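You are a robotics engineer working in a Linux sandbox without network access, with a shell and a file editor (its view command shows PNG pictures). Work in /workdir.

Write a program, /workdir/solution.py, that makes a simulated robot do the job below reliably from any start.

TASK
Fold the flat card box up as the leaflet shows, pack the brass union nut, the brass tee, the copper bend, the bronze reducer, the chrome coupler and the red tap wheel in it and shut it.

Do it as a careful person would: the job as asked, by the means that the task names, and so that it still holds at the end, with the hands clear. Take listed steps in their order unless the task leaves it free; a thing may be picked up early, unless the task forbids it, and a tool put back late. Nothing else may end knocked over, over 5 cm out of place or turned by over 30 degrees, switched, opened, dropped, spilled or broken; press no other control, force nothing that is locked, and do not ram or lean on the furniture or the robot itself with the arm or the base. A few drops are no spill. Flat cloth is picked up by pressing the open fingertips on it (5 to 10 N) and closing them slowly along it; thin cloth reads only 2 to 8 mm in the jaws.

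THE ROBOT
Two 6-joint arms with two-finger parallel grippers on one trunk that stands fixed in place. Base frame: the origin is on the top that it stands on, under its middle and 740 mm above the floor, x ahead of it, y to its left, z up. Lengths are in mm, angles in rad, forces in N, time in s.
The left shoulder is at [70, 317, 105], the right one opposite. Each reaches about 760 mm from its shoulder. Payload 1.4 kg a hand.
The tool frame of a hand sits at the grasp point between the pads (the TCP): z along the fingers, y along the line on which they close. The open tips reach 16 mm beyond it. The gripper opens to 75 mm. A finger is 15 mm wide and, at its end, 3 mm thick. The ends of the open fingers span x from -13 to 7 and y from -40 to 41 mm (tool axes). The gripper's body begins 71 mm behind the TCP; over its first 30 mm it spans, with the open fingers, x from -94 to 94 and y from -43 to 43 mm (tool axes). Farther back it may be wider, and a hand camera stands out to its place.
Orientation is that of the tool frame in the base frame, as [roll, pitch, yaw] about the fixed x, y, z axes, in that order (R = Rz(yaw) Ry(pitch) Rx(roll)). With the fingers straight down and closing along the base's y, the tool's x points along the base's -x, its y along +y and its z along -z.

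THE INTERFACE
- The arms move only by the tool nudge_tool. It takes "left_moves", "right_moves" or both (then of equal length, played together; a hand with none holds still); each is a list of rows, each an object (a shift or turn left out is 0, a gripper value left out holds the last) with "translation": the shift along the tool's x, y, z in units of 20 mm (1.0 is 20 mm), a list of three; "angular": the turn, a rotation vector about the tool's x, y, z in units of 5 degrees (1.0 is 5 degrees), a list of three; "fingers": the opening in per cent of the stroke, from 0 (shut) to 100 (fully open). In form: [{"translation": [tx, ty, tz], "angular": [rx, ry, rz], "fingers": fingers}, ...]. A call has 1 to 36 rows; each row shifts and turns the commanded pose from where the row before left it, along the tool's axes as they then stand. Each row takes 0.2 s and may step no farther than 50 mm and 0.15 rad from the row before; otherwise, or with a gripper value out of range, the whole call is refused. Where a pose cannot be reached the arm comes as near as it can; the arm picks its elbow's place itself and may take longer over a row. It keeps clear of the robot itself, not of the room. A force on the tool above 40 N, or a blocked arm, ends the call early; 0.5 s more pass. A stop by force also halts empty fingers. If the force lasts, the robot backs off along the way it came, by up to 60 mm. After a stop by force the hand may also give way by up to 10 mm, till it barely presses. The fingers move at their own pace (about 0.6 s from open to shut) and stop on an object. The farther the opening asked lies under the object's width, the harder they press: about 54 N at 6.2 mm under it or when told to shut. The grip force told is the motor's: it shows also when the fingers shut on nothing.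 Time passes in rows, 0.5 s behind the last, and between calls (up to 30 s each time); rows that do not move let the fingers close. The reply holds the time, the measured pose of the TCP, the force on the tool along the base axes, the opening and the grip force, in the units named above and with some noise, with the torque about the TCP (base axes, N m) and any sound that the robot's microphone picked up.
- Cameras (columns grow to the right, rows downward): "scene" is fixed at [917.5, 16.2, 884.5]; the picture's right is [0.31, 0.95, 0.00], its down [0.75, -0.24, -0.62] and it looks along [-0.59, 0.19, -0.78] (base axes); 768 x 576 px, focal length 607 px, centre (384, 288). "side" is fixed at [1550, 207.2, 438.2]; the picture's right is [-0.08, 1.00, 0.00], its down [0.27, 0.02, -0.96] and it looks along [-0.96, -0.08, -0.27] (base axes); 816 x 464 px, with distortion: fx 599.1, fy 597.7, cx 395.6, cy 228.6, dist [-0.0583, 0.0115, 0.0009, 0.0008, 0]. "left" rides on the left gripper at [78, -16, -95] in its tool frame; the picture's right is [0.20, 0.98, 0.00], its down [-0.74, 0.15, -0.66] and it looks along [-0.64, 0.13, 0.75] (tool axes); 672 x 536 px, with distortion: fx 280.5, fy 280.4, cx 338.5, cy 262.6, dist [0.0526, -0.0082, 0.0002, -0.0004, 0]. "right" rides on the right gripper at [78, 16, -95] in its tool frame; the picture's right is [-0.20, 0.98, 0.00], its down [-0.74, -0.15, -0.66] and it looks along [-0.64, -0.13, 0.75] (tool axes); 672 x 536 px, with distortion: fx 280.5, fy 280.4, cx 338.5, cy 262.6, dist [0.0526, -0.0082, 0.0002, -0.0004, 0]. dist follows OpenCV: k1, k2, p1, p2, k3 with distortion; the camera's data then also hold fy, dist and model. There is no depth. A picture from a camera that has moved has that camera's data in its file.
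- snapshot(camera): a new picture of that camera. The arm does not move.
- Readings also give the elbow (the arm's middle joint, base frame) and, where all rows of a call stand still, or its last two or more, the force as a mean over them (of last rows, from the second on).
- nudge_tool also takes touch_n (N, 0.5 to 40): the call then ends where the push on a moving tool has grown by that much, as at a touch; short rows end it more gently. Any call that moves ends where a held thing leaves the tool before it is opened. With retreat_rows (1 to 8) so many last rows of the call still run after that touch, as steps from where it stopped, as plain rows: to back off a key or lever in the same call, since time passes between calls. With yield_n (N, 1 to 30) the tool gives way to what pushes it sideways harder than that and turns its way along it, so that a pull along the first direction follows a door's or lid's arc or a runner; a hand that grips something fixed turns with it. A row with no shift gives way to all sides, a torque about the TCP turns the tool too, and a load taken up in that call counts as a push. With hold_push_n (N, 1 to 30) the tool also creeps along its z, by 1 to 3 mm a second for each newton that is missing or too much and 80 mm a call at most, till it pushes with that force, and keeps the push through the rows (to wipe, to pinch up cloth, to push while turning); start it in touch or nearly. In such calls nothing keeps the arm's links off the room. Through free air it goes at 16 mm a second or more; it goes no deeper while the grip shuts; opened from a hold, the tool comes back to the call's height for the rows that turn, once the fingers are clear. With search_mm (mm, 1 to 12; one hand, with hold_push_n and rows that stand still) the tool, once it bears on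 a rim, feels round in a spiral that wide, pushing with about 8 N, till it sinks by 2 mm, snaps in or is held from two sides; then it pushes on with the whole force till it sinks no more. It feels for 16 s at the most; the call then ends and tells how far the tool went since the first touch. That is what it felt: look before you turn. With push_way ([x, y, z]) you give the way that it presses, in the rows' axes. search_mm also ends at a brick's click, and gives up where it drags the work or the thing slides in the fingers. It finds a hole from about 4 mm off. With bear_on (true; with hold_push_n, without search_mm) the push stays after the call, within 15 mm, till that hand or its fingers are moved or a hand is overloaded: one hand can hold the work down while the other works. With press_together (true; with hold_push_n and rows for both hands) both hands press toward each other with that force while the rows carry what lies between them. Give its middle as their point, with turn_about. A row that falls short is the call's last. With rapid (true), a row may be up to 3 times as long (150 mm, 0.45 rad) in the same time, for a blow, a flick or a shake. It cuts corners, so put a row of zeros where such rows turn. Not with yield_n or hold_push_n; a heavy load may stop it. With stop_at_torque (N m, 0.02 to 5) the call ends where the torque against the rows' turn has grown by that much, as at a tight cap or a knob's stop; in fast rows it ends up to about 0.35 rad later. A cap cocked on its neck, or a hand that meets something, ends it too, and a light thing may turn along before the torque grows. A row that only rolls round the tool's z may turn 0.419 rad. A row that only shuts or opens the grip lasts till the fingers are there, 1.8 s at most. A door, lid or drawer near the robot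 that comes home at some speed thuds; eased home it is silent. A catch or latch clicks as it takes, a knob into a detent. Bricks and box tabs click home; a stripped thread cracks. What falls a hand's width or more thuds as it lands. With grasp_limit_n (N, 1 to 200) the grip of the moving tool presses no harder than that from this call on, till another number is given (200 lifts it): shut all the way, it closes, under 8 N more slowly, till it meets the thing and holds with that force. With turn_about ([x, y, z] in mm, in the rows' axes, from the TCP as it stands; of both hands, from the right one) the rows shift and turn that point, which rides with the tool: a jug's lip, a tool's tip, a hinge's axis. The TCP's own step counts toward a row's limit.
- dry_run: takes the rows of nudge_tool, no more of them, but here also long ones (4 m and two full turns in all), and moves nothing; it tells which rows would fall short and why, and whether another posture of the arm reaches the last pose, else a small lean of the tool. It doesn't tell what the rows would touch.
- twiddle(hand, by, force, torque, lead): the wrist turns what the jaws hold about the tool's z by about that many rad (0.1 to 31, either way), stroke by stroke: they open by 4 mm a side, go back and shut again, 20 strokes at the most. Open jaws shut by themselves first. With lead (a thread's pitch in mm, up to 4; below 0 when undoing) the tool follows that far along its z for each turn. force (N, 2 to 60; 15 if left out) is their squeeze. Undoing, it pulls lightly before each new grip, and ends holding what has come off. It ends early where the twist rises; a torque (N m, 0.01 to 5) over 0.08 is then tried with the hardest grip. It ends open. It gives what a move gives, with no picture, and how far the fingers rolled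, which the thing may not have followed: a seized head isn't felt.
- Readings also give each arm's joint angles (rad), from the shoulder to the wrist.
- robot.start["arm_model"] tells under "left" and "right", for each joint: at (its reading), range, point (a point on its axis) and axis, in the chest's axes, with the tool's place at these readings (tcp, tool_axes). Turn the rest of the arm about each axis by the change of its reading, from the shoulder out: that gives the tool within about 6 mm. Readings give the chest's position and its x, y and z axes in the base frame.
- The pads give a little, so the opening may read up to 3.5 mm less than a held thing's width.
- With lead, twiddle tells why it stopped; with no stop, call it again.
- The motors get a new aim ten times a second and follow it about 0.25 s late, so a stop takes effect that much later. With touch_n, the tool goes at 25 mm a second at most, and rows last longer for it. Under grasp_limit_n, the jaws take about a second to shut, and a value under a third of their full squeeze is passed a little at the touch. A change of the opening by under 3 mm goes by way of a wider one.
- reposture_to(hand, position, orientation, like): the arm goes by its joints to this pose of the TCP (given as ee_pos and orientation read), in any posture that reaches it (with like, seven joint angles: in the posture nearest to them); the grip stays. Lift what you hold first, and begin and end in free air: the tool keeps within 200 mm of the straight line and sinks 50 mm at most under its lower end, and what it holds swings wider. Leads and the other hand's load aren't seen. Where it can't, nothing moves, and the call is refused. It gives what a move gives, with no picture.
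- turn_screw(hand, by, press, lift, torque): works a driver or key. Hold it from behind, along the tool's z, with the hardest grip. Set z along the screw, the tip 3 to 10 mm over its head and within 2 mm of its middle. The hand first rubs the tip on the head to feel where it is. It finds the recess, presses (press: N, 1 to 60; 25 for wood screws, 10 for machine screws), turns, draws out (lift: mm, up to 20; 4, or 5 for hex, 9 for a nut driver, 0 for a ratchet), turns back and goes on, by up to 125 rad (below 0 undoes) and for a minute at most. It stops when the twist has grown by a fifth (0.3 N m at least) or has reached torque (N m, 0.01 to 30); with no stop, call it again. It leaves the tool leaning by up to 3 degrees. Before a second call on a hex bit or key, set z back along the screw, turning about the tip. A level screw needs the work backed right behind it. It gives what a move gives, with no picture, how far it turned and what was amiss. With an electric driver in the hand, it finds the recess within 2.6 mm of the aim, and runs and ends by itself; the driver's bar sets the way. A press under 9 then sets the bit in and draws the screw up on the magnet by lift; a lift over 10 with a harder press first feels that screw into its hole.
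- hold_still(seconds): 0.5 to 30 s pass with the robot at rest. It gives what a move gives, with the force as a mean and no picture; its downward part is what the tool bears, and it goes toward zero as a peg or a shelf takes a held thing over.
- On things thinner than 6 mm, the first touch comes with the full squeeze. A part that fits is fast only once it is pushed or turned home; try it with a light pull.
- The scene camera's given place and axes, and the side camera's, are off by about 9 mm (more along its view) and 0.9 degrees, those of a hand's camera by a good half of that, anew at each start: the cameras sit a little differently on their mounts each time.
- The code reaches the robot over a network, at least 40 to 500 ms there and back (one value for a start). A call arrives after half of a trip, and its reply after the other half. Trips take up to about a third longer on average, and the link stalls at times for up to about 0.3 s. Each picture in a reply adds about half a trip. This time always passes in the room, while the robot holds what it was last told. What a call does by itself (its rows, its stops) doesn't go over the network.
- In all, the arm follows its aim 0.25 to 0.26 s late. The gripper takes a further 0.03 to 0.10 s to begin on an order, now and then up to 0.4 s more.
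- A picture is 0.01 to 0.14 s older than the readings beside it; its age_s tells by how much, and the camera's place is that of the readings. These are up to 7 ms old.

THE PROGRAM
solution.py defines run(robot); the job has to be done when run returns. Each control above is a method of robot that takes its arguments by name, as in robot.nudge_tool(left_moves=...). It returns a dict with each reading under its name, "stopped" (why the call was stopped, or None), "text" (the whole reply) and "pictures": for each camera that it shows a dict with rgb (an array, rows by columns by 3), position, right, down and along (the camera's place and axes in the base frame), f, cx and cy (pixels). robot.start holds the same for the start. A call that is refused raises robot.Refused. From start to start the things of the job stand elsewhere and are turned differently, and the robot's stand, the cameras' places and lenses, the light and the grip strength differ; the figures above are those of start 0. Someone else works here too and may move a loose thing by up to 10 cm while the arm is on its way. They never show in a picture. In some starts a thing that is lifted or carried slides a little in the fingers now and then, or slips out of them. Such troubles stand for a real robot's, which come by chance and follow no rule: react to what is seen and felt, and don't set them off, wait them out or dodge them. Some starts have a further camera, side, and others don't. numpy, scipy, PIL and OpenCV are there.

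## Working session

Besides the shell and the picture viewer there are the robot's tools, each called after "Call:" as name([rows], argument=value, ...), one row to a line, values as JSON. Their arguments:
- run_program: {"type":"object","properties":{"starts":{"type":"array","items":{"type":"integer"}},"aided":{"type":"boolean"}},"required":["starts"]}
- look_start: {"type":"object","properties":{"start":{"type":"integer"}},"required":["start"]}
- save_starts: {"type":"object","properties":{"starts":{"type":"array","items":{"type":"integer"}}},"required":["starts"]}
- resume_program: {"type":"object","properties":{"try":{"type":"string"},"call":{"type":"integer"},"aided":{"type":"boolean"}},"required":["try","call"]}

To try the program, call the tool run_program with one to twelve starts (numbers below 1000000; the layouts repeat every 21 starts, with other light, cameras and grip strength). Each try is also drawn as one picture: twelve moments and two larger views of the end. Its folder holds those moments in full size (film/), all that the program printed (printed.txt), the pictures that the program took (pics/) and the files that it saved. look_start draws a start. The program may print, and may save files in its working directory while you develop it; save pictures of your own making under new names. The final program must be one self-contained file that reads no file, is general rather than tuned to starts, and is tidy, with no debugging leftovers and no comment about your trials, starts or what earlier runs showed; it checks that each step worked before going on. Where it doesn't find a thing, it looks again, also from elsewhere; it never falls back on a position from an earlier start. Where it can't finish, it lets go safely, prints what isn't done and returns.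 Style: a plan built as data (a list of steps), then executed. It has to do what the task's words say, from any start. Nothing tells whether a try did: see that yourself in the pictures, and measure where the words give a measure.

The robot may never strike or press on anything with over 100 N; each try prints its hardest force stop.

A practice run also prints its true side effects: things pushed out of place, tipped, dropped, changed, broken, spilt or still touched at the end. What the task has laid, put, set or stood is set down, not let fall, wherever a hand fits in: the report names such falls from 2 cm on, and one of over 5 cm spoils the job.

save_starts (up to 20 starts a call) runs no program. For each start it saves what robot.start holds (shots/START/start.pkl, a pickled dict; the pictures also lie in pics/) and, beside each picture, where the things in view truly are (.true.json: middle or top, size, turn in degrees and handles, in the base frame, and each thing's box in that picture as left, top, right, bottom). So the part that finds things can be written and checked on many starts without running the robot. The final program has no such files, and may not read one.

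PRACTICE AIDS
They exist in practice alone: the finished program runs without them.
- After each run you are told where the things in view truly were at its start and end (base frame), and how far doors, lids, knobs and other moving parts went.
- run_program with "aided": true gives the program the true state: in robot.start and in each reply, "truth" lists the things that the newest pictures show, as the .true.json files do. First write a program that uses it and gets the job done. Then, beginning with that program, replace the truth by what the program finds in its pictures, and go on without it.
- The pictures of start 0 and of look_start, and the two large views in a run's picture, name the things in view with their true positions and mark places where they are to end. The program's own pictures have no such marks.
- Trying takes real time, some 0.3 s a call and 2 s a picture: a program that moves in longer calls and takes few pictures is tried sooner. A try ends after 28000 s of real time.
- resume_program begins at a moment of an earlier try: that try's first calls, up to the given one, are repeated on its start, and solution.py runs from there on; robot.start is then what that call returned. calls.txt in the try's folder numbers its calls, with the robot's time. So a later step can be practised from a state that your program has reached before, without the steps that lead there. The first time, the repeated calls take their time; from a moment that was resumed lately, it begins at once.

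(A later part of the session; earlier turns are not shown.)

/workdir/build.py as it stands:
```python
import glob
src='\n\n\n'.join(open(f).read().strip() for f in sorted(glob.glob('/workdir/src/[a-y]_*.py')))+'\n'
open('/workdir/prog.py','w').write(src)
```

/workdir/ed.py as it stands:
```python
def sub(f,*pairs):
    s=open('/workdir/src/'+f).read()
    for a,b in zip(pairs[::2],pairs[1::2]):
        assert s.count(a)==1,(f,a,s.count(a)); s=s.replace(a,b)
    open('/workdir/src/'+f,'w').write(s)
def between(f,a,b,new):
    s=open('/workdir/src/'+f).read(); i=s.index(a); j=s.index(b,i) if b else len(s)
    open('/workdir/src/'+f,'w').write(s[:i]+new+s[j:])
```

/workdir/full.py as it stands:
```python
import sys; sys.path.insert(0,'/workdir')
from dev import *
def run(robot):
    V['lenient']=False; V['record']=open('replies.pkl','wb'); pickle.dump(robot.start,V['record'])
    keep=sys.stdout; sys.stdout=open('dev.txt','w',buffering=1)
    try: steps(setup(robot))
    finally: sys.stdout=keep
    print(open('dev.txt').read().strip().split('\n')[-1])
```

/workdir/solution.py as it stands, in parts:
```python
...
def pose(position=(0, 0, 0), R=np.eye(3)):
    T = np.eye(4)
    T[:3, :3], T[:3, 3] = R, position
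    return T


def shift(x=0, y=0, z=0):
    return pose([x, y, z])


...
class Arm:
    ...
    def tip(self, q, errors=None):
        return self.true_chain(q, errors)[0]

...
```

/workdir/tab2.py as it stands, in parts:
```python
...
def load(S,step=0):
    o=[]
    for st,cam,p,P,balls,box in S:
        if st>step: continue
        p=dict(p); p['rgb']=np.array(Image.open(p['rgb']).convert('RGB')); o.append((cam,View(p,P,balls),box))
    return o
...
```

```bash
cd /workdir; cat src/i_lid.py; grep -h "fit_arms\|find_table" runs/092*/dev.txt | cut -c1-100
```

```text
# ---------------------------------------------------------------- creasing the lid

# Places of the box in the table frame, where the arms have room for the work and the tray is not in the way.
SQUARE = planar(-60, 56, 0)
FOR_LEFT_WING = planar(-68, 34, -42)
FOR_SHUTTING = planar(-68, 118, -45)


def pinch_box(rig):
    """Take the locked front wall in the right hand."""
    if rig.pinching:
        return
    let_go_of_card(rig)
    for _ in range(3):
        above, from_aside = rig.box @ shift(z=58) @ PINCH, look_from(rig, "right corner")
        rig.travel("right", shift(z=58) @ PINCH, 36)
        if not locate(rig, [from_aside, rig.view("right")]):
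            search_from_afar(rig)
        elif strides(above, rig.box @ shift(z=58) @ PINCH, 25, 0.2) < 1:
            break
    rig.move(step=15, right=[shift(z=55) @ PINCH, PINCH])
    rig.grip("right", 4)
    if not 6.5 < rig.width("right") < 12:
        raise Failed("the front wall is not between the jaws")
    rig.holder, rig.pinching = "right", True
    locate(rig, [])


def place_box(rig, place):
    """Slide the box by its front wall to a place in the table frame."""
    pinch_box(rig)
    for _ in range(3):
        move = inv(rig.box) @ rig.table @ place
        if strides(np.eye(4), move, 10, 0.07) < 1:
            return
        swept = np.vstack([apply(rig.box @ blend(np.eye(4), move, t), card_points(rig.angles)) for t in (0.3, 0.6, 1)])
        if gap(rig.balls("left"), np.pad(swept, [(0, 0), (0, 1)])) < 25:
            park(rig, "left", 62)
        before, goal = rig.at("right"), move @ grasp_on_box(rig)
        rig.move(step=14, angle=0.08, right=[(goal, -UP), (goal, -5 * UP)])
        moved = rig.at("right") @ inv(before)
        rig.box = rig.box @ planar(*moved[:2, 3], yaw_of(moved))
        locate(rig, [rig.view(hand) for hand in HANDS])
    raise Failed("the box does not slide to its place")


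def grasp_on_box(rig):
    """The pose of the pinching hand, wherever along the wall it has come to be."""
    return pose([rig.at("right")[0, 3], *PINCH[1:3, 3]], PINCH[:3, :3])


def edgewise(point, way, flip):
    """The pose in which the jaws pinch the flat blank at that point, the fingers pointing toward way."""
    return pose([*point, CARD / 2], pointing(compass(way), flip * compass(way - 90)))


def lift_lid(rig, edge, top):
    """Tip the box so that a finger gets under that point of the lid's edge, then swing the lid up by it."""
    opening = 70

    def lid(angle):
        return panel_poses({"back wall": angle})["lid"]

    def tipped(angle):
        return about([0, -70.7, 0], turn("x", angle))

    R = (lid(55) @ edgewise(edge, -110, 1))[:3, :3]

    def stage(angle, force=0, tip=0):
        T = tipped(tip) @ lid(angle)
        inward = R[:, 2] if angle < 55 else -T[:3, 1]
        return pose(apply(T, [*edge, 0]) + 27 * inward + lid(55)[:3, 2] * opening / 2, R), force * T[:3, 2]

    place_box(rig, SQUARE)
    start, grasp, bracing = stage(0, tip=15)[0], grasp_on_box(rig), np.array([0, 2.5, -5])
    rig.travel("left", shift(0, 30, 40) @ start @ shift(z=-30), opening)
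    rig.move(step=10, angle=0.06, right=tipped(15) @ grasp)
    rig.move(step=15, left=[shift(0, 30, 20) @ start @ shift(z=-30), shift(0, 8, -6) @ start])
    rig.move(step=8, angle=0.06, right=[(tipped(7.5) @ grasp, bracing), (grasp, bracing)],
             left=[stage(14, 2, 7.5), stage(28, 2.3)])
    rig.move(step=15, left=[stage(angle, 2.3) for angle in (40, 55, 70, top - 10, top)])
    rig.wait(1.5)
    rig.move(step=20, left=[stage(top - 14, 1), stage(56), stage(0.38 * top), stage(0.38 * top)[0] @ shift(z=-55)],
             right=[(grasp, bracing), (grasp, -5 * UP)])


def roll_tab(rig, name, grasp, lead, lowered, top, rest):
    """Pinch a wing or the flap of the raised lid and roll it over; the lid is led down to make room."""
    raised = rig.angles["back wall"]

    def stage(angle, wall=None):
        wall = np.interp(angle, [lead, 100], [raised, lowered]) if wall is None else wall
        return panel_poses({"back wall": wall, name: angle})[name] @ grasp

    first = max(lead, rig.angles.get(name, 0))
    rig.travel("left", stage(first, raised) @ shift(z=-48), 62)
    rig.move(step=15, left=stage(first, raised))
    rig.grip("left", 0)
    if rig.width("left") < 0.8:
        raise Failed(f"the {name} is not between the jaws")
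    rig.move(angle=0.11, left=[stage(angle) for angle in np.linspace(first, top, 10)])
    rig.wait(2.5)
    rig.move(angle=0.14, left=[stage(angle) for angle in np.linspace(top, rest, 5)])
    rig.grip("left", 26)
    rig.move(left=stage(rest) @ shift(z=-52))


def crease_wing(rig, side):
    s = SIGN[side]
    place_box(rig, SQUARE if s > 0 else FOR_LEFT_WING)
    roll_tab(rig, side + " wing", edgewise((108 * s, 205), -90 - 40 * s, s), 10 if s > 0 else 18, 32, 140, 80)


def crease_flap(rig):
    place_box(rig, SQUARE)
    roll_tab(rig, "flap", edgewise((32, 257), -121, 1), 17, 12, 118, 64)


def press_wing(rig, side):
    """Stand one finger on the lid and draw the wing nearly flat with the other, so that it stays upright."""
    way = 90 - 90 * SIGN[side]

    def astride(opening, height=4.2, force=0):
        inner_tip = np.array([42 * SIGN[side], 185, height])
        return pose(inner_tip + rays(way, 20)[0] * opening / 2, leaning(-90, way, 20)), -force * UP

    place_box(rig, SQUARE)
    rig.travel("left", astride(75, 105)[0], 75)
    rig.move(step=15, left=[astride(75, 15), astride(75), astride(75, force=15)])
    rig.move(step=3.5, grip={"left": (75, 17)}, left=astride(17, force=17))
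    rig.wait(1.5)
    rig.move(step=5, grip={"left": (17, 65)}, left=astride(65, force=10))
    rig.move(left=[astride(65), astride(65, 105)])
     fit_arms (-26.5 176.8 -6.9) misses [0.4 0.9 0.5 0.9 0.7 0.9 0.6 0.8] 0.5s
     find_table (4.1 -0.7 0.5) 1.4s
     fit_arms (-30.0 177.1 -7.4) (-54.4 26.7 -2.0) misses [0.6 0.7 0.8 1.1 0.8 0.6 0.8 0.8 0.8 0.7 0
     find_table (2.4 -4.2 0.3) 4.1s
     fit_arms (-76.1 202.6 -13.3) misses [0.4 0.7 0.3 0.9 0.5 0.8 0.5 0.7] 0.4s
     find_table (-6.6 2.9 -0.8) 1.5s
     fit_arms (-72.6 199.1 -12.2) (-54.5 31.4 -1.1) misses [0.4 0.6 0.7 1.1 1.  0.7 1.1 1.1 0.6 0.7 
     find_table (-5.0 1.3 -0.6) 4.4s
     fit_arms (-13.7 196.0 22.3) misses [0.3 0.7 0.5 0.4 0.6 0.6 0.6 0.7] 0.4s
     find_table (0.0 1.8 -0.0) 1.4s
     fit_arms (-14.4 194.4 22.3) (-55.3 26.7 0.6) misses [0.4 0.7 0.6 0.6 0.8 0.9 0.7 1.3 1.1 0.9 1.
     find_table (-0.8 1.1 -0.1) 4.2s
     fit_arms (-106.3 182.7 7.9) misses [0.5 0.8 0.6 0.7 0.7 0.8 0.4 0.8] 0.4s
     find_table (8.2 4.2 1.0) 1.4s
     fit_arms (-110.6 180.7 6.9) (-53.9 28.4 0.1) misses [0.6 0.9 0.7 0.7 0.9 0.8 0.7 0.8 0.4 0.6 0.
     find_table (9.8 3.8 1.2) 4.1s
     fit_arms (-29.4 205.5 24.2) misses [0.3 0.9 0.5 0.4 1.4 2.5 4.7 1.8] 0.4s
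     fit_arms (-36.4 204.5 23.3) misses [0.3 0.9 0.5 0.4 0.5 0.4 0.8] 0.4s
     find_table (6.7 5.8 0.8) 1.4s
     fit_arms (-39.9 199.6 22.6) (-53.3 31.1 1.7) misses [0.5 0.9 0.8 0.4 1.  0.4 1.3 0.7 0.4 0.5 0.
     find_table (5.1 3.3 0.6) 3.6s
     fit_arms (-0.2 190.3 -19.2) misses [0.7 0.7 0.9 1.  0.7 0.4 0.6 0.9] 0.5s
     find_table (2.4 10.8 0.3) 1.6s
     fit_arms (-2.0 178.7 -19.3) (-55.9 28.7 -0.7) misses [0.7 0.6 1.  1.  0.9 0.6 0.5 1.3 1.3 0.7 0
     find_table (5.6 9.8 0.7) 4.3s
     fit_arms (-31.6 184.6 -7.2) misses [0.6 1.2 0.8 1.  0.4 0.9 0.3 0.6] 0.4s
     find_table (-0.9 6.0 -0.1) 1.5s
     fit_arms (-31.5 178.2 -7.0) (-53.5 28.5 -0.0) misses [0.6 1.  1.3 1.1 0.7 0.9 0.8 0.7 1.  0.6 0
     find_table (0.8 5.5 0.1) 4.0s
     fit_arms (-45.4 195.8 1.9) misses [0.4 1.  0.7 0.6 0.6 0.7 0.6 0.8] 0.4s
     find_table (-9.9 -5.9 -1.2) 1.5s
     fit_arms (-41.1 201.9 3.3) (-54.8 32.0 0.2) misses [0.3 0.8 0.8 1.  1.1 0.5 1.1 1.3 0.6 0.8 0.9
     find_table (-8.2 -5.5 -1.0) 4.3s
     fit_arms (-49.8 233.8 -21.1) misses [0.7 0.6 0.5 1.  0.5 0.8 0.4 1. ] 0.5s
     find_table (1.4 9.2 0.2) 1.4s
     fit_arms (-49.3 224.6 -21.1) (-53.9 33.6 -2.0) misses [0.8 0.8 0.7 1.1 0.7 0.8 0.7 1.2 0.7 0.2 
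     find_table (5.5 9.0 0.7) 4.2s
```

```bash
cd /workdir; cat > traymove.py <<'E'
from dev import *
import glob
for d in sorted(sum((glob.glob('runs/'+a+'*') for a in sys.argv[1:]),[])):
    try: L,_=pickle.load(open(d+'/log.pkl','rb'))
    except Exception: continue
    last=None; o=[]
    for l in L:
        t=l['truth'].get('fittings tray')
        if t:
            c=np.array(t['centre'][:2]+[t['yaw']])
            if last is not None and norm(c-last[0])>2.5: o.append('[s%d c%d..s%d c%d] %s'%(last[1],last[2],l['step'],l['call'],c-last[0]))
            last=c,l['step'],l['call']
    if o: print(d[5:],int(d.split('start')[1])%21,*o)
E
python3 traymove.py 08 092; cat src/k_pack.py
```

```text
080_start10 10 [s22 c353..s23 c368] [ 2. -3.  0.] [s25 c398..s26 c413] [ 2. -5. -1.] [s26 c413..s27 c428] [-5. -5.  0.]
080_start11 11 [s24 c380..s25 c395] [ 0. -4.  1.]
080_start4 4 [s24 c383..s25 c398] [ 2. -4.  1.]
080_start9 9 [s27 c422..s29 c439] [ 0. -6. -1.]
082_start1014 6 [s22 c355..s23 c370] [ 2. -2. -1.]
082_start1020 12 [s25 c403..s26 c418] [ 4. -6.  1.] [s26 c418..s27 c433] [ 0. -3.  0.]
082_start1022 14 [s24 c444..s24 c449] [ 1. -3.  0.] [s25 c459..s25 c464] [ 2. -4.  1.] [s27 c489..s27 c494] [ 1. -5.  0.]
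082_start1024 16 [s24 c393..s25 c408] [ 2. -2.  0.] [s26 c425..s27 c440] [ 1. -5.  1.] [s27 c440..s29 c457] [ 0. -5. -1.]
082_start1026 18 [s24 c382..s25 c397] [ 2. -4. -1.]
082_start1027 19 [s25 c397..s26 c412] [ 2. -4.  1.] [s26 c412..s27 c427] [-2. -4.  1.]
083_start2017 1 [s25 c404..s26 c419] [ 1. -4. -1.]
083_start2018 2 [s26 c418..s27 c433] [-2. -3.  0.]
083_start2019 3 [s25 c405..s26 c420] [ 3. -6.  0.]
083_start2021 5 [s25 c477..s26 c492] [ 2. -3.  1.]
083_start2024 8 [s24 c388..s24 c393] [-1. -4.  1.]
083_start2027 11 [s22 c352..s23 c367] [ 3. -3.  0.] [s24 c382..s25 c397] [ 1. -5.  1.] [s25 c397..s26 c412] [ 2. -3.  0.] [s26 c412..s27 c427] [ 1. -7. -1.]
088_start2021 5 [s22 c350..s22 c365] [3. 0. 1.] [s25 c412..s26 c427] [ 4. -3.  1.] [s26 c427..s27 c442] [ 0. -6.  1.]
088_start2024 8 [s24 c405..s24 c410] [-2. -4.  0.]
088_start3042 18 [s22 c373..s22 c384] [14.  6.  2.]
088_start3050 5 [s22 c353..s23 c368] [ 2. -2.  2.] [s23 c368..s24 c383] [-1. -4.  0.] [s24 c383..s25 c398] [ 0. -3. -1.] [s25 c398..s26 c413] [ 3. -5.  1.] [s26 c413..s27 c428] [ 1. -6.  0.] [s27 c428..s29 c445] [ 0. -4. -1.]
088_start3054 9 [s27 c464..s29 c481] [ 1. -4.  0.]
088_start3084 18 [s26 c409..s27 c424] [-4. -3.  0.]
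092_start4001 11 [s24 c388..s25 c404] [ 0. -4.  1.] [s26 c419..s27 c434] [ 3. -5.  0.]
092_start4004 14 [s25 c406..s26 c421] [ 3. -7.  1.]
092_start4007 17 [s23 c368..s23 c373] [ 0. -5.  0.] [s24 c383..s24 c388] [ 2. -4.  1.] [s25 c398..s25 c403] [ 0. -5. -1.] [s26 c413..s26 c418] [ 0. -6.  0.] [s27 c428..s27 c433] [ 0. -6.  1.]
092_start4010 20 [s25 c404..s26 c419] [ 1. -3.  0.] [s26 c419..s27 c434] [ 1. -3.  0.]
092_start4013 2 [s25 c399..s26 c414] [ 2. -5.  0.] [s26 c414..s27 c429] [-1. -3.  1.]
092_start4015 4 [s23 c369..s24 c384] [ 2. -5.  0.] [s24 c384..s25 c399] [ 3. -3.  1.] [s25 c399..s26 c414] [ 3. -5. -1.] [s26 c414..s27 c429] [ 2. -4.  0.] [s27 c429..s29 c446] [ 1. -5.  1.]
# ---------------------------------------------------------------- packing

SLOTS = [(-52, 24), (0, 24), (52, 24), (-52, -24), (0, -24), (52, -24), (-26, -30), (26, -30)]
OVER_THE_BOX = [pose([0, 25, 95], upright(-90, 10)), pose([20, -35, 100], upright(-90, 5))]
BESIDE_THE_BOX = pose([155, 5, 66], upright(-60, 20))
LEAST_BEND = 0.8            # a straighter elbow is slow to settle
SEARCH_SPOTS = [(280, 150), (130, 110), (420, 170), (280, 60), (200, 260)]      # in the table frame


def note_fittings(rig, view, frame, half):
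    """Note where the fittings lie that a view shows about a frame; a known place is only refined."""
    eye, poses = apply(inv(rig.box), view.pose[:3, 3]), panel_poses(rig.angles)

    def free(points):
        return (apply(inv(rig.table), points)[:, 1] > 5) & ~behind_card(apply(inv(rig.box), points), eye, poses)

    for name, (place, _) in find_fittings(view, frame, half, free).items():
        if norm((rig.fittings.get(name, place) - place)[:2, 3]) < 30:
            rig.fittings[name] = place


def in_the_box(rig, name):
    return name in rig.fittings and (abs((inv(rig.box) @ rig.fittings[name])[:2, 3]) < [90, 62]).all()


def look_into_box(rig, lookout):
    rig.travel("left", lookout, 62)
    view = rig.view("left")
    locate(rig, [view])
    note_fittings(rig, view, rig.box, (96, 66))


def search_for(rig, name):
    """Look for a fitting from afar, then in the box, then over the table from close by."""
    note_fittings(rig, rig.view("scene"), rig.table @ shift(190, 185), (350, 185))
    if name not in rig.fittings:
        look_into_box(rig, OVER_THE_BOX[0])
    for spot in SEARCH_SPOTS:
        if name in rig.fittings:
            return
        frame = rig.table @ shift(*spot)
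        target = (inv(rig.box) @ frame)[:3, 3]
        rig.travel("left", looking_at(target, upright(bearing_from(rig, "left", target) + 15, 15), 110), 62)
        note_fittings(rig, rig.view("left"), frame, (150, 150))
    if name not in rig.fittings:
        raise Failed(f"the {name} is not to be seen")


def hovering(tip, share=1.0):
    return shift(z=30 * share) @ tip @ shift(z=-45 * share)


def grasp_for(rig, name):
    """The best grasp of a fitting that the left hand reaches: its direction, the pose and the width."""
    arm, place = rig.arms["left"], inv(rig.box) @ rig.fittings[name]
    others = [[*T[:2, 3], MID_HEIGHT, 19] for other, T in rig.fittings.items() if other != name]
    reach, present = bearing_from(rig, "left", place[:3, 3]), bearing(rig.aim("left")[:3, 1]) - 90
    grasps = []
    for way, width, x, y in FITTINGS[name].grasps:
        heading = reach + wrap(yaw_of(place) + way + 90 - reach, 180)
        for pitch in range(15, 60, 5):
            tip = pose(apply(place, [x, y, MID_HEIGHT]), upright(heading, pitch)) @ shift(4, 0, 6)
            tip[2, 3] = 7.5
            joints, misses = zip(*(arm.solve(rig.box @ T) for T in (tip, hovering(tip))))
            if max(misses) < 1.5 and min(q[2] for q in joints) > LEAST_BEND:
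                room = gap(arm.balls(joints[0], width + 16), np.array(others)) if others else 9
                cost = pitch + 0.2 * abs(heading - reach - 15) + 0.1 * abs(wrap(heading - present)) + 0.3 * width
                cost += 4 * max(-room, 0) + 0.05 * rig.crowding("left", joints[:1], width + 16)
                grasps.append((cost + 30 * rig.missed.count((name, way)), way, tip, width))
                break
    if not grasps:
        raise Failed(f"the {name} is out of reach")
    return min(grasps, key=itemgetter(0))[1:]


def pick_up(rig, name):
    """Hover over a fitting till it shows where it is expected, then take it; False if it lies in the box."""
    for _ in range(6):
        if name not in rig.fittings:
            search_for(rig, name)
        if in_the_box(rig, name):
            return False
        way, expected, width = grasp_for(rig, name)
        rig.travel("left", hovering(expected), width + 16)
        note_fittings(rig, rig.view("left"), rig.fittings.pop(name), (135, 135))
        if name not in rig.fittings:
            rig.missed.append((name, way))
            continue
        way, tip, width = grasp_for(rig, name)
        if strides(tip, expected, 15, 0.3) < 1:
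            break
    else:
        raise Failed(f"the {name} does not stay in one place")
    rig.move(step=14, grip={"left": width + 16}, left=[hovering(tip, 0.4), tip])
    del rig.fittings[name]
    if rig.at("left")[2, 3] < tip[2, 3] + 11:
        rig.grip("left", 0)
    if abs(rig.width("left") - width + 1) > 7:
        rig.missed.append((name, way))
        raise Failed(f"the {name} is not between the jaws")
    rig.carrying = rig.box @ tip
    rig.move(step=15, left=shift(z=40) @ tip)
    return True


def free_slots(rig):
    """The poses for setting a fitting down in the box, those with room first."""
    taken = np.array([(inv(rig.box) @ T)[:2, 3] for T in rig.fittings.values()] + [(999, 999)])
    slots = sorted(SLOTS, key=lambda slot: -min(norm(taken - slot, axis=1).min(), 34))
    return [pose([*slot, 5.5], upright(-90, 17)) for slot in slots]


def pack(rig, name):
    if rig.holder:
        let_go_of_card(rig)
        park(rig, "right", 32)
    if rig.carrying is None and not pick_up(rig, name):
        return
    width = rig.width("left")
    rig.move(step=35, angle=0.12, left=BESIDE_THE_BOX)
    keep_track(rig, ["left", "scene"])
    for slot in free_slots(rig):
        rig.move(step=35, angle=0.12, left=shift(z=61) @ slot)
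        keep_track(rig, ["left"])
        if rig.width("left") < width / 2:
            raise Failed(f"the {name} has slipped out of the jaws")
        rig.move(step=14, left=[shift(z=55) @ slot, shift(z=14) @ slot, (slot, -UP)])
        if rig.at("left")[2, 3] < 15:
            break
        rig.move(step=20, left=shift(z=61) @ slot)
    else:
        raise Failed(f"there is no room for the {name}")
    rig.carrying = None
    rig.grip("left", rig.width("left") + 9)
    rig.move(step=20, left=shift(z=62) @ slot)
    rig.fittings[name] = rig.box @ slot


def packed(rig, names):
    """Whether these fittings show in the box."""
    if rig.carrying is not None:
        return False
    rig.fittings = {name: place for name, place in rig.fittings.items() if name not in names}
    for lookout in OVER_THE_BOX:
        look_into_box(rig, lookout)
        if all(in_the_box(rig, name) for name in names):
            return True
    return False


def pack_the_rest(rig):
    for name in FITTINGS:
        if not in_the_box(rig, name):
            pack(rig, name)
```

```bash
cd /workdir; cat > pickz.py <<'E'
from dev import *
import glob
rows=[]
for d in sorted(sum((glob.glob('runs/'+a+'*') for a in sys.argv[1:]),[])):
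    try: L,R=pickle.load(open(d+'/log.pkl','rb'))
    except Exception: continue
    T=[(l['call'],np.array(l['truth']['fittings tray']['centre'][:2])) for l in L if 'fittings tray' in l['truth']]
    o=[]
    for s in range(22,28):
        r=[x for x in R if x['step']==s and x['h']=='left']
        pk=[x for x in r if abs(x['aim'][2,3]-r0)<0.6] if (r0:=min([x['aim'][2,3] for x in r if abs(x['aim'][0,3])>100] or [0])) else []
        dn=[x for x in r if abs(x['aim'][2,3]-5.5)<0.3 and abs(x['aim'][0,3])<100]
        if len(pk)<2 or not dn: continue
        a,b=pk[0],pk[1]; c=a['call']
        bef=[t for k,t in T if k<c]; aft=[t for k,t in T if c<k<c+16]
        mv=norm(aft[0]-bef[-1]) if bef and aft else np.nan
        pitch=np.degrees(np.arccos(-a['aim'][2,2]))
        rows.append((s,pitch,a['at'][2,3],b['at'][2,3],dn[0]['at'][2,3],mv,a['F'][2],np.degrees(np.arcsin(a['at'][2,1]))))
        o.append('p%.0f z%.1f/%.1f d%.1f m%.0f'%rows[-1][1:6])
    if '092' in d or len(sys.argv)==2: print(d[14:],' | '.join(o))
R=np.array(rows); R=R[~np.isnan(R[:,5])]
for lo,hi in((0,17),(17,27),(27,37),(37,60)):
    r=R[(R[:,1]>=lo)&(R[:,1]<hi)]
    if len(r): print('pitch',lo,hi,len(r),'moved %.2f'%(r[:,5]>2.5).mean(),'z',np.percentile(r[:,2],[10,50,90]),'down',np.percentile(r[:,4],[10,50,90]))
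for s in range(22,28):
    r=R[R[:,0]==s]; print(s,'moved %.2f'%(r[:,5]>2.5).mean(),'z',np.percentile(r[:,2],[10,50,90]),'down',np.percentile(r[:,4],[10,50,90]))
E
python3 pickz.py 082 083 088 092; grep -n "FITTINGS = " -B6 -A16 src/d_fittings.py
```

```text
4001 p15 z7.2/8.1 d5.2 m1 | p15 z6.9/6.9 d5.1 m1 | p15 z6.2/5.7 d4.8 m4 | p25 z8.5/8.2 d7.9 m1 | p25 z7.8/7.7 d6.6 m6 | p30 z7.4/7.9 d10.1 mnan
4004 p15 z5.6/6.5 d5.3 m0 | p15 z6.1/6.5 d5.1 m1 | p15 z6.6/6.1 d5.3 m0 | p15 z6.1/6.2 d5.5 m8 | p15 z6.5/7.1 d5.3 m0 | p20 z6.6/7.9 d6.6 mnan
4005 p15 z5.9/5.5 d5.8 m0 | p25 z5.2/8.0 d8.3 m0 | p35 z5.3/5.0 d12.5 m0 | p15 z4.3/5.5 d5.6 m2 | p15 z5.2/4.2 d5.1 m1 | p25 z5.2/4.6 d8.1 mnan
4007 p15 z6.2/6.9 d6.0 m0 | p15 z6.9/6.9 d6.0 m5 | p15 z6.9/6.6 d5.2 m4 | p15 z6.2/6.3 d6.6 m5 | p15 z6.1/6.2 d5.6 m6 | p15 z6.6/6.3 d4.9 m6
4010 p15 z6.6/5.9 d5.4 m1 | p15 z5.7/6.5 d5.2 m0 | p15 z5.6/6.1 d4.7 m1 | p15 z6.1/6.1 d5.3 m3 | p15 z6.1/5.8 d4.2 m3 | p20 z6.2/7.1 d5.7 mnan
4012 p20 z6.9/7.0 d6.1 m1 | p15 z6.2/6.3 d5.6 m0 | p15 z6.1/5.7 d5.2 m1 | p30 z6.8/7.4 d9.4 m1 | p25 z6.8/7.2 d6.9 m0 | p20 z5.9/6.7 d5.8 mnan
4013 p15 z6.3/7.1 d5.7 m1 | p15 z6.2/7.2 d7.7 m0 | p15 z6.3/6.6 d5.0 m1 | p15 z6.4/6.5 d5.1 m5 | p15 z6.0/6.1 d5.1 m3 | p20 z7.1/7.6 d6.6 mnan
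4015 p20 z7.9/7.8 d9.5 m1 | p15 z7.6/7.7 d5.9 m5 | p15 z7.6/7.7 d5.7 m4 | p25 z8.3/7.1 d8.7 m6 | p15 z7.4/6.5 d4.7 m4 | p15 z6.7/6.8 d5.3 mnan
4019 p15 z7.0/7.7 d5.2 m1 | p15 z7.6/7.3 d5.5 m1 | p15 z7.6/7.6 d5.2 m1 | p15 z6.5/6.5 d4.6 m0 | p15 z6.8/7.7 d5.0 m1 | p15 z6.9/6.9 d4.8 m1
pitch 0 17 137 moved 0.26 z [5.7 6.6 7.5] down [4.7 5.3 5.9]
pitch 17 27 28 moved 0.32 z [6.8 7.3 8.3] down [6.1 7.1 9.4]
pitch 27 37 9 moved 0.11 z [6.5 7.5 8. ] down [ 8.   9.4 12.8]
22 moved 0.09 z [5.9 6.8 7.3] down [5.2 5.7 7. ]
23 moved 0.09 z [5.9 6.8 7.6] down [5.1 5.6 6.8]
24 moved 0.29 z [5.8 6.7 7.9] down [ 4.9  5.4 11.1]
25 moved 0.41 z [5.8 6.7 7.7] down [ 4.8  5.4 10.1]
26 moved 0.38 z [5.8 6.8 7.5] down [4.6 5.1 6.8]
27 moved 0.40 z [6.7 7.  7.3] down [4.8 5.7 6.5]
12-
13-def pipes(hues, ends, grasps, radius=8.5):
14-    return Fitting(hues, np.vstack([np.linspace([*a, 0], [*b, 0], 10) for a, b in ends]), radius, grasps)
15-
16-
17-BRASS = (-0.3, 0.26)
18:FITTINGS = {
19-    "brass union nut": ring(BRASS, 34, 15),
20-    "brass tee": pipes(BRASS, [((-16, -6), (16, -6)), ((0, -6), (0, 9))], [(90, 31, 0, 0), (0, 44, 0, -3)]),
21-    "copper bend": pipes((0.45, 0.6), [((-9, -9), (11, -9)), ((-9, -9), (-9, 11))], [(0, 36, 0, -5), (90, 36, -5, 0)]),
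22-    "bronze reducer": ring((0.33, 0.42), 31, 20),
23-    "chrome coupler": pipes(None, [((-12, 0), (12, 0))], [(90, 22, 0, 0), (0, 38, 0, 0)], 11),
24-    "red tap wheel": ring((0.7, 1.05), 38, 15),
25-}
26-PIXEL = 1.5             # of a top view
27-MID_HEIGHT = 12.5
28-PATCH = grid(*[np.arange(-24, 25) * PIXEL] * 2, [0])
29-
30-
31-def blurred(image, mm):
32-    return cv2.GaussianBlur(image, (0, 0), mm / PIXEL)
33-
34-
```

```bash
cd /workdir; cat > /tmp/e.py <<'E'
import sys; sys.path.insert(0,'/workdir')
from ed import sub
sub('k_pack.py','tip[2, 3] = 7.5','tip[2, 3] = 9','pose([*slot, 5.5]','pose([*slot, 7]','[2, 3] < 15:','[2, 3] < 16.5:','< tip[2, 3] + 11:','< tip[2, 3] + 9.5:','shift(z=40) @ tip)','shift(z=39) @ tip)')
E
python3 /tmp/e.py; python3 build.py; sed -i "s/abs(x\['aim'\]\[2,3\]-5.5)<0.3/abs(x['aim'][2,3]-6.25)<1/" pickz.py; cp full.py solution.py
```

```text
(no output)
```

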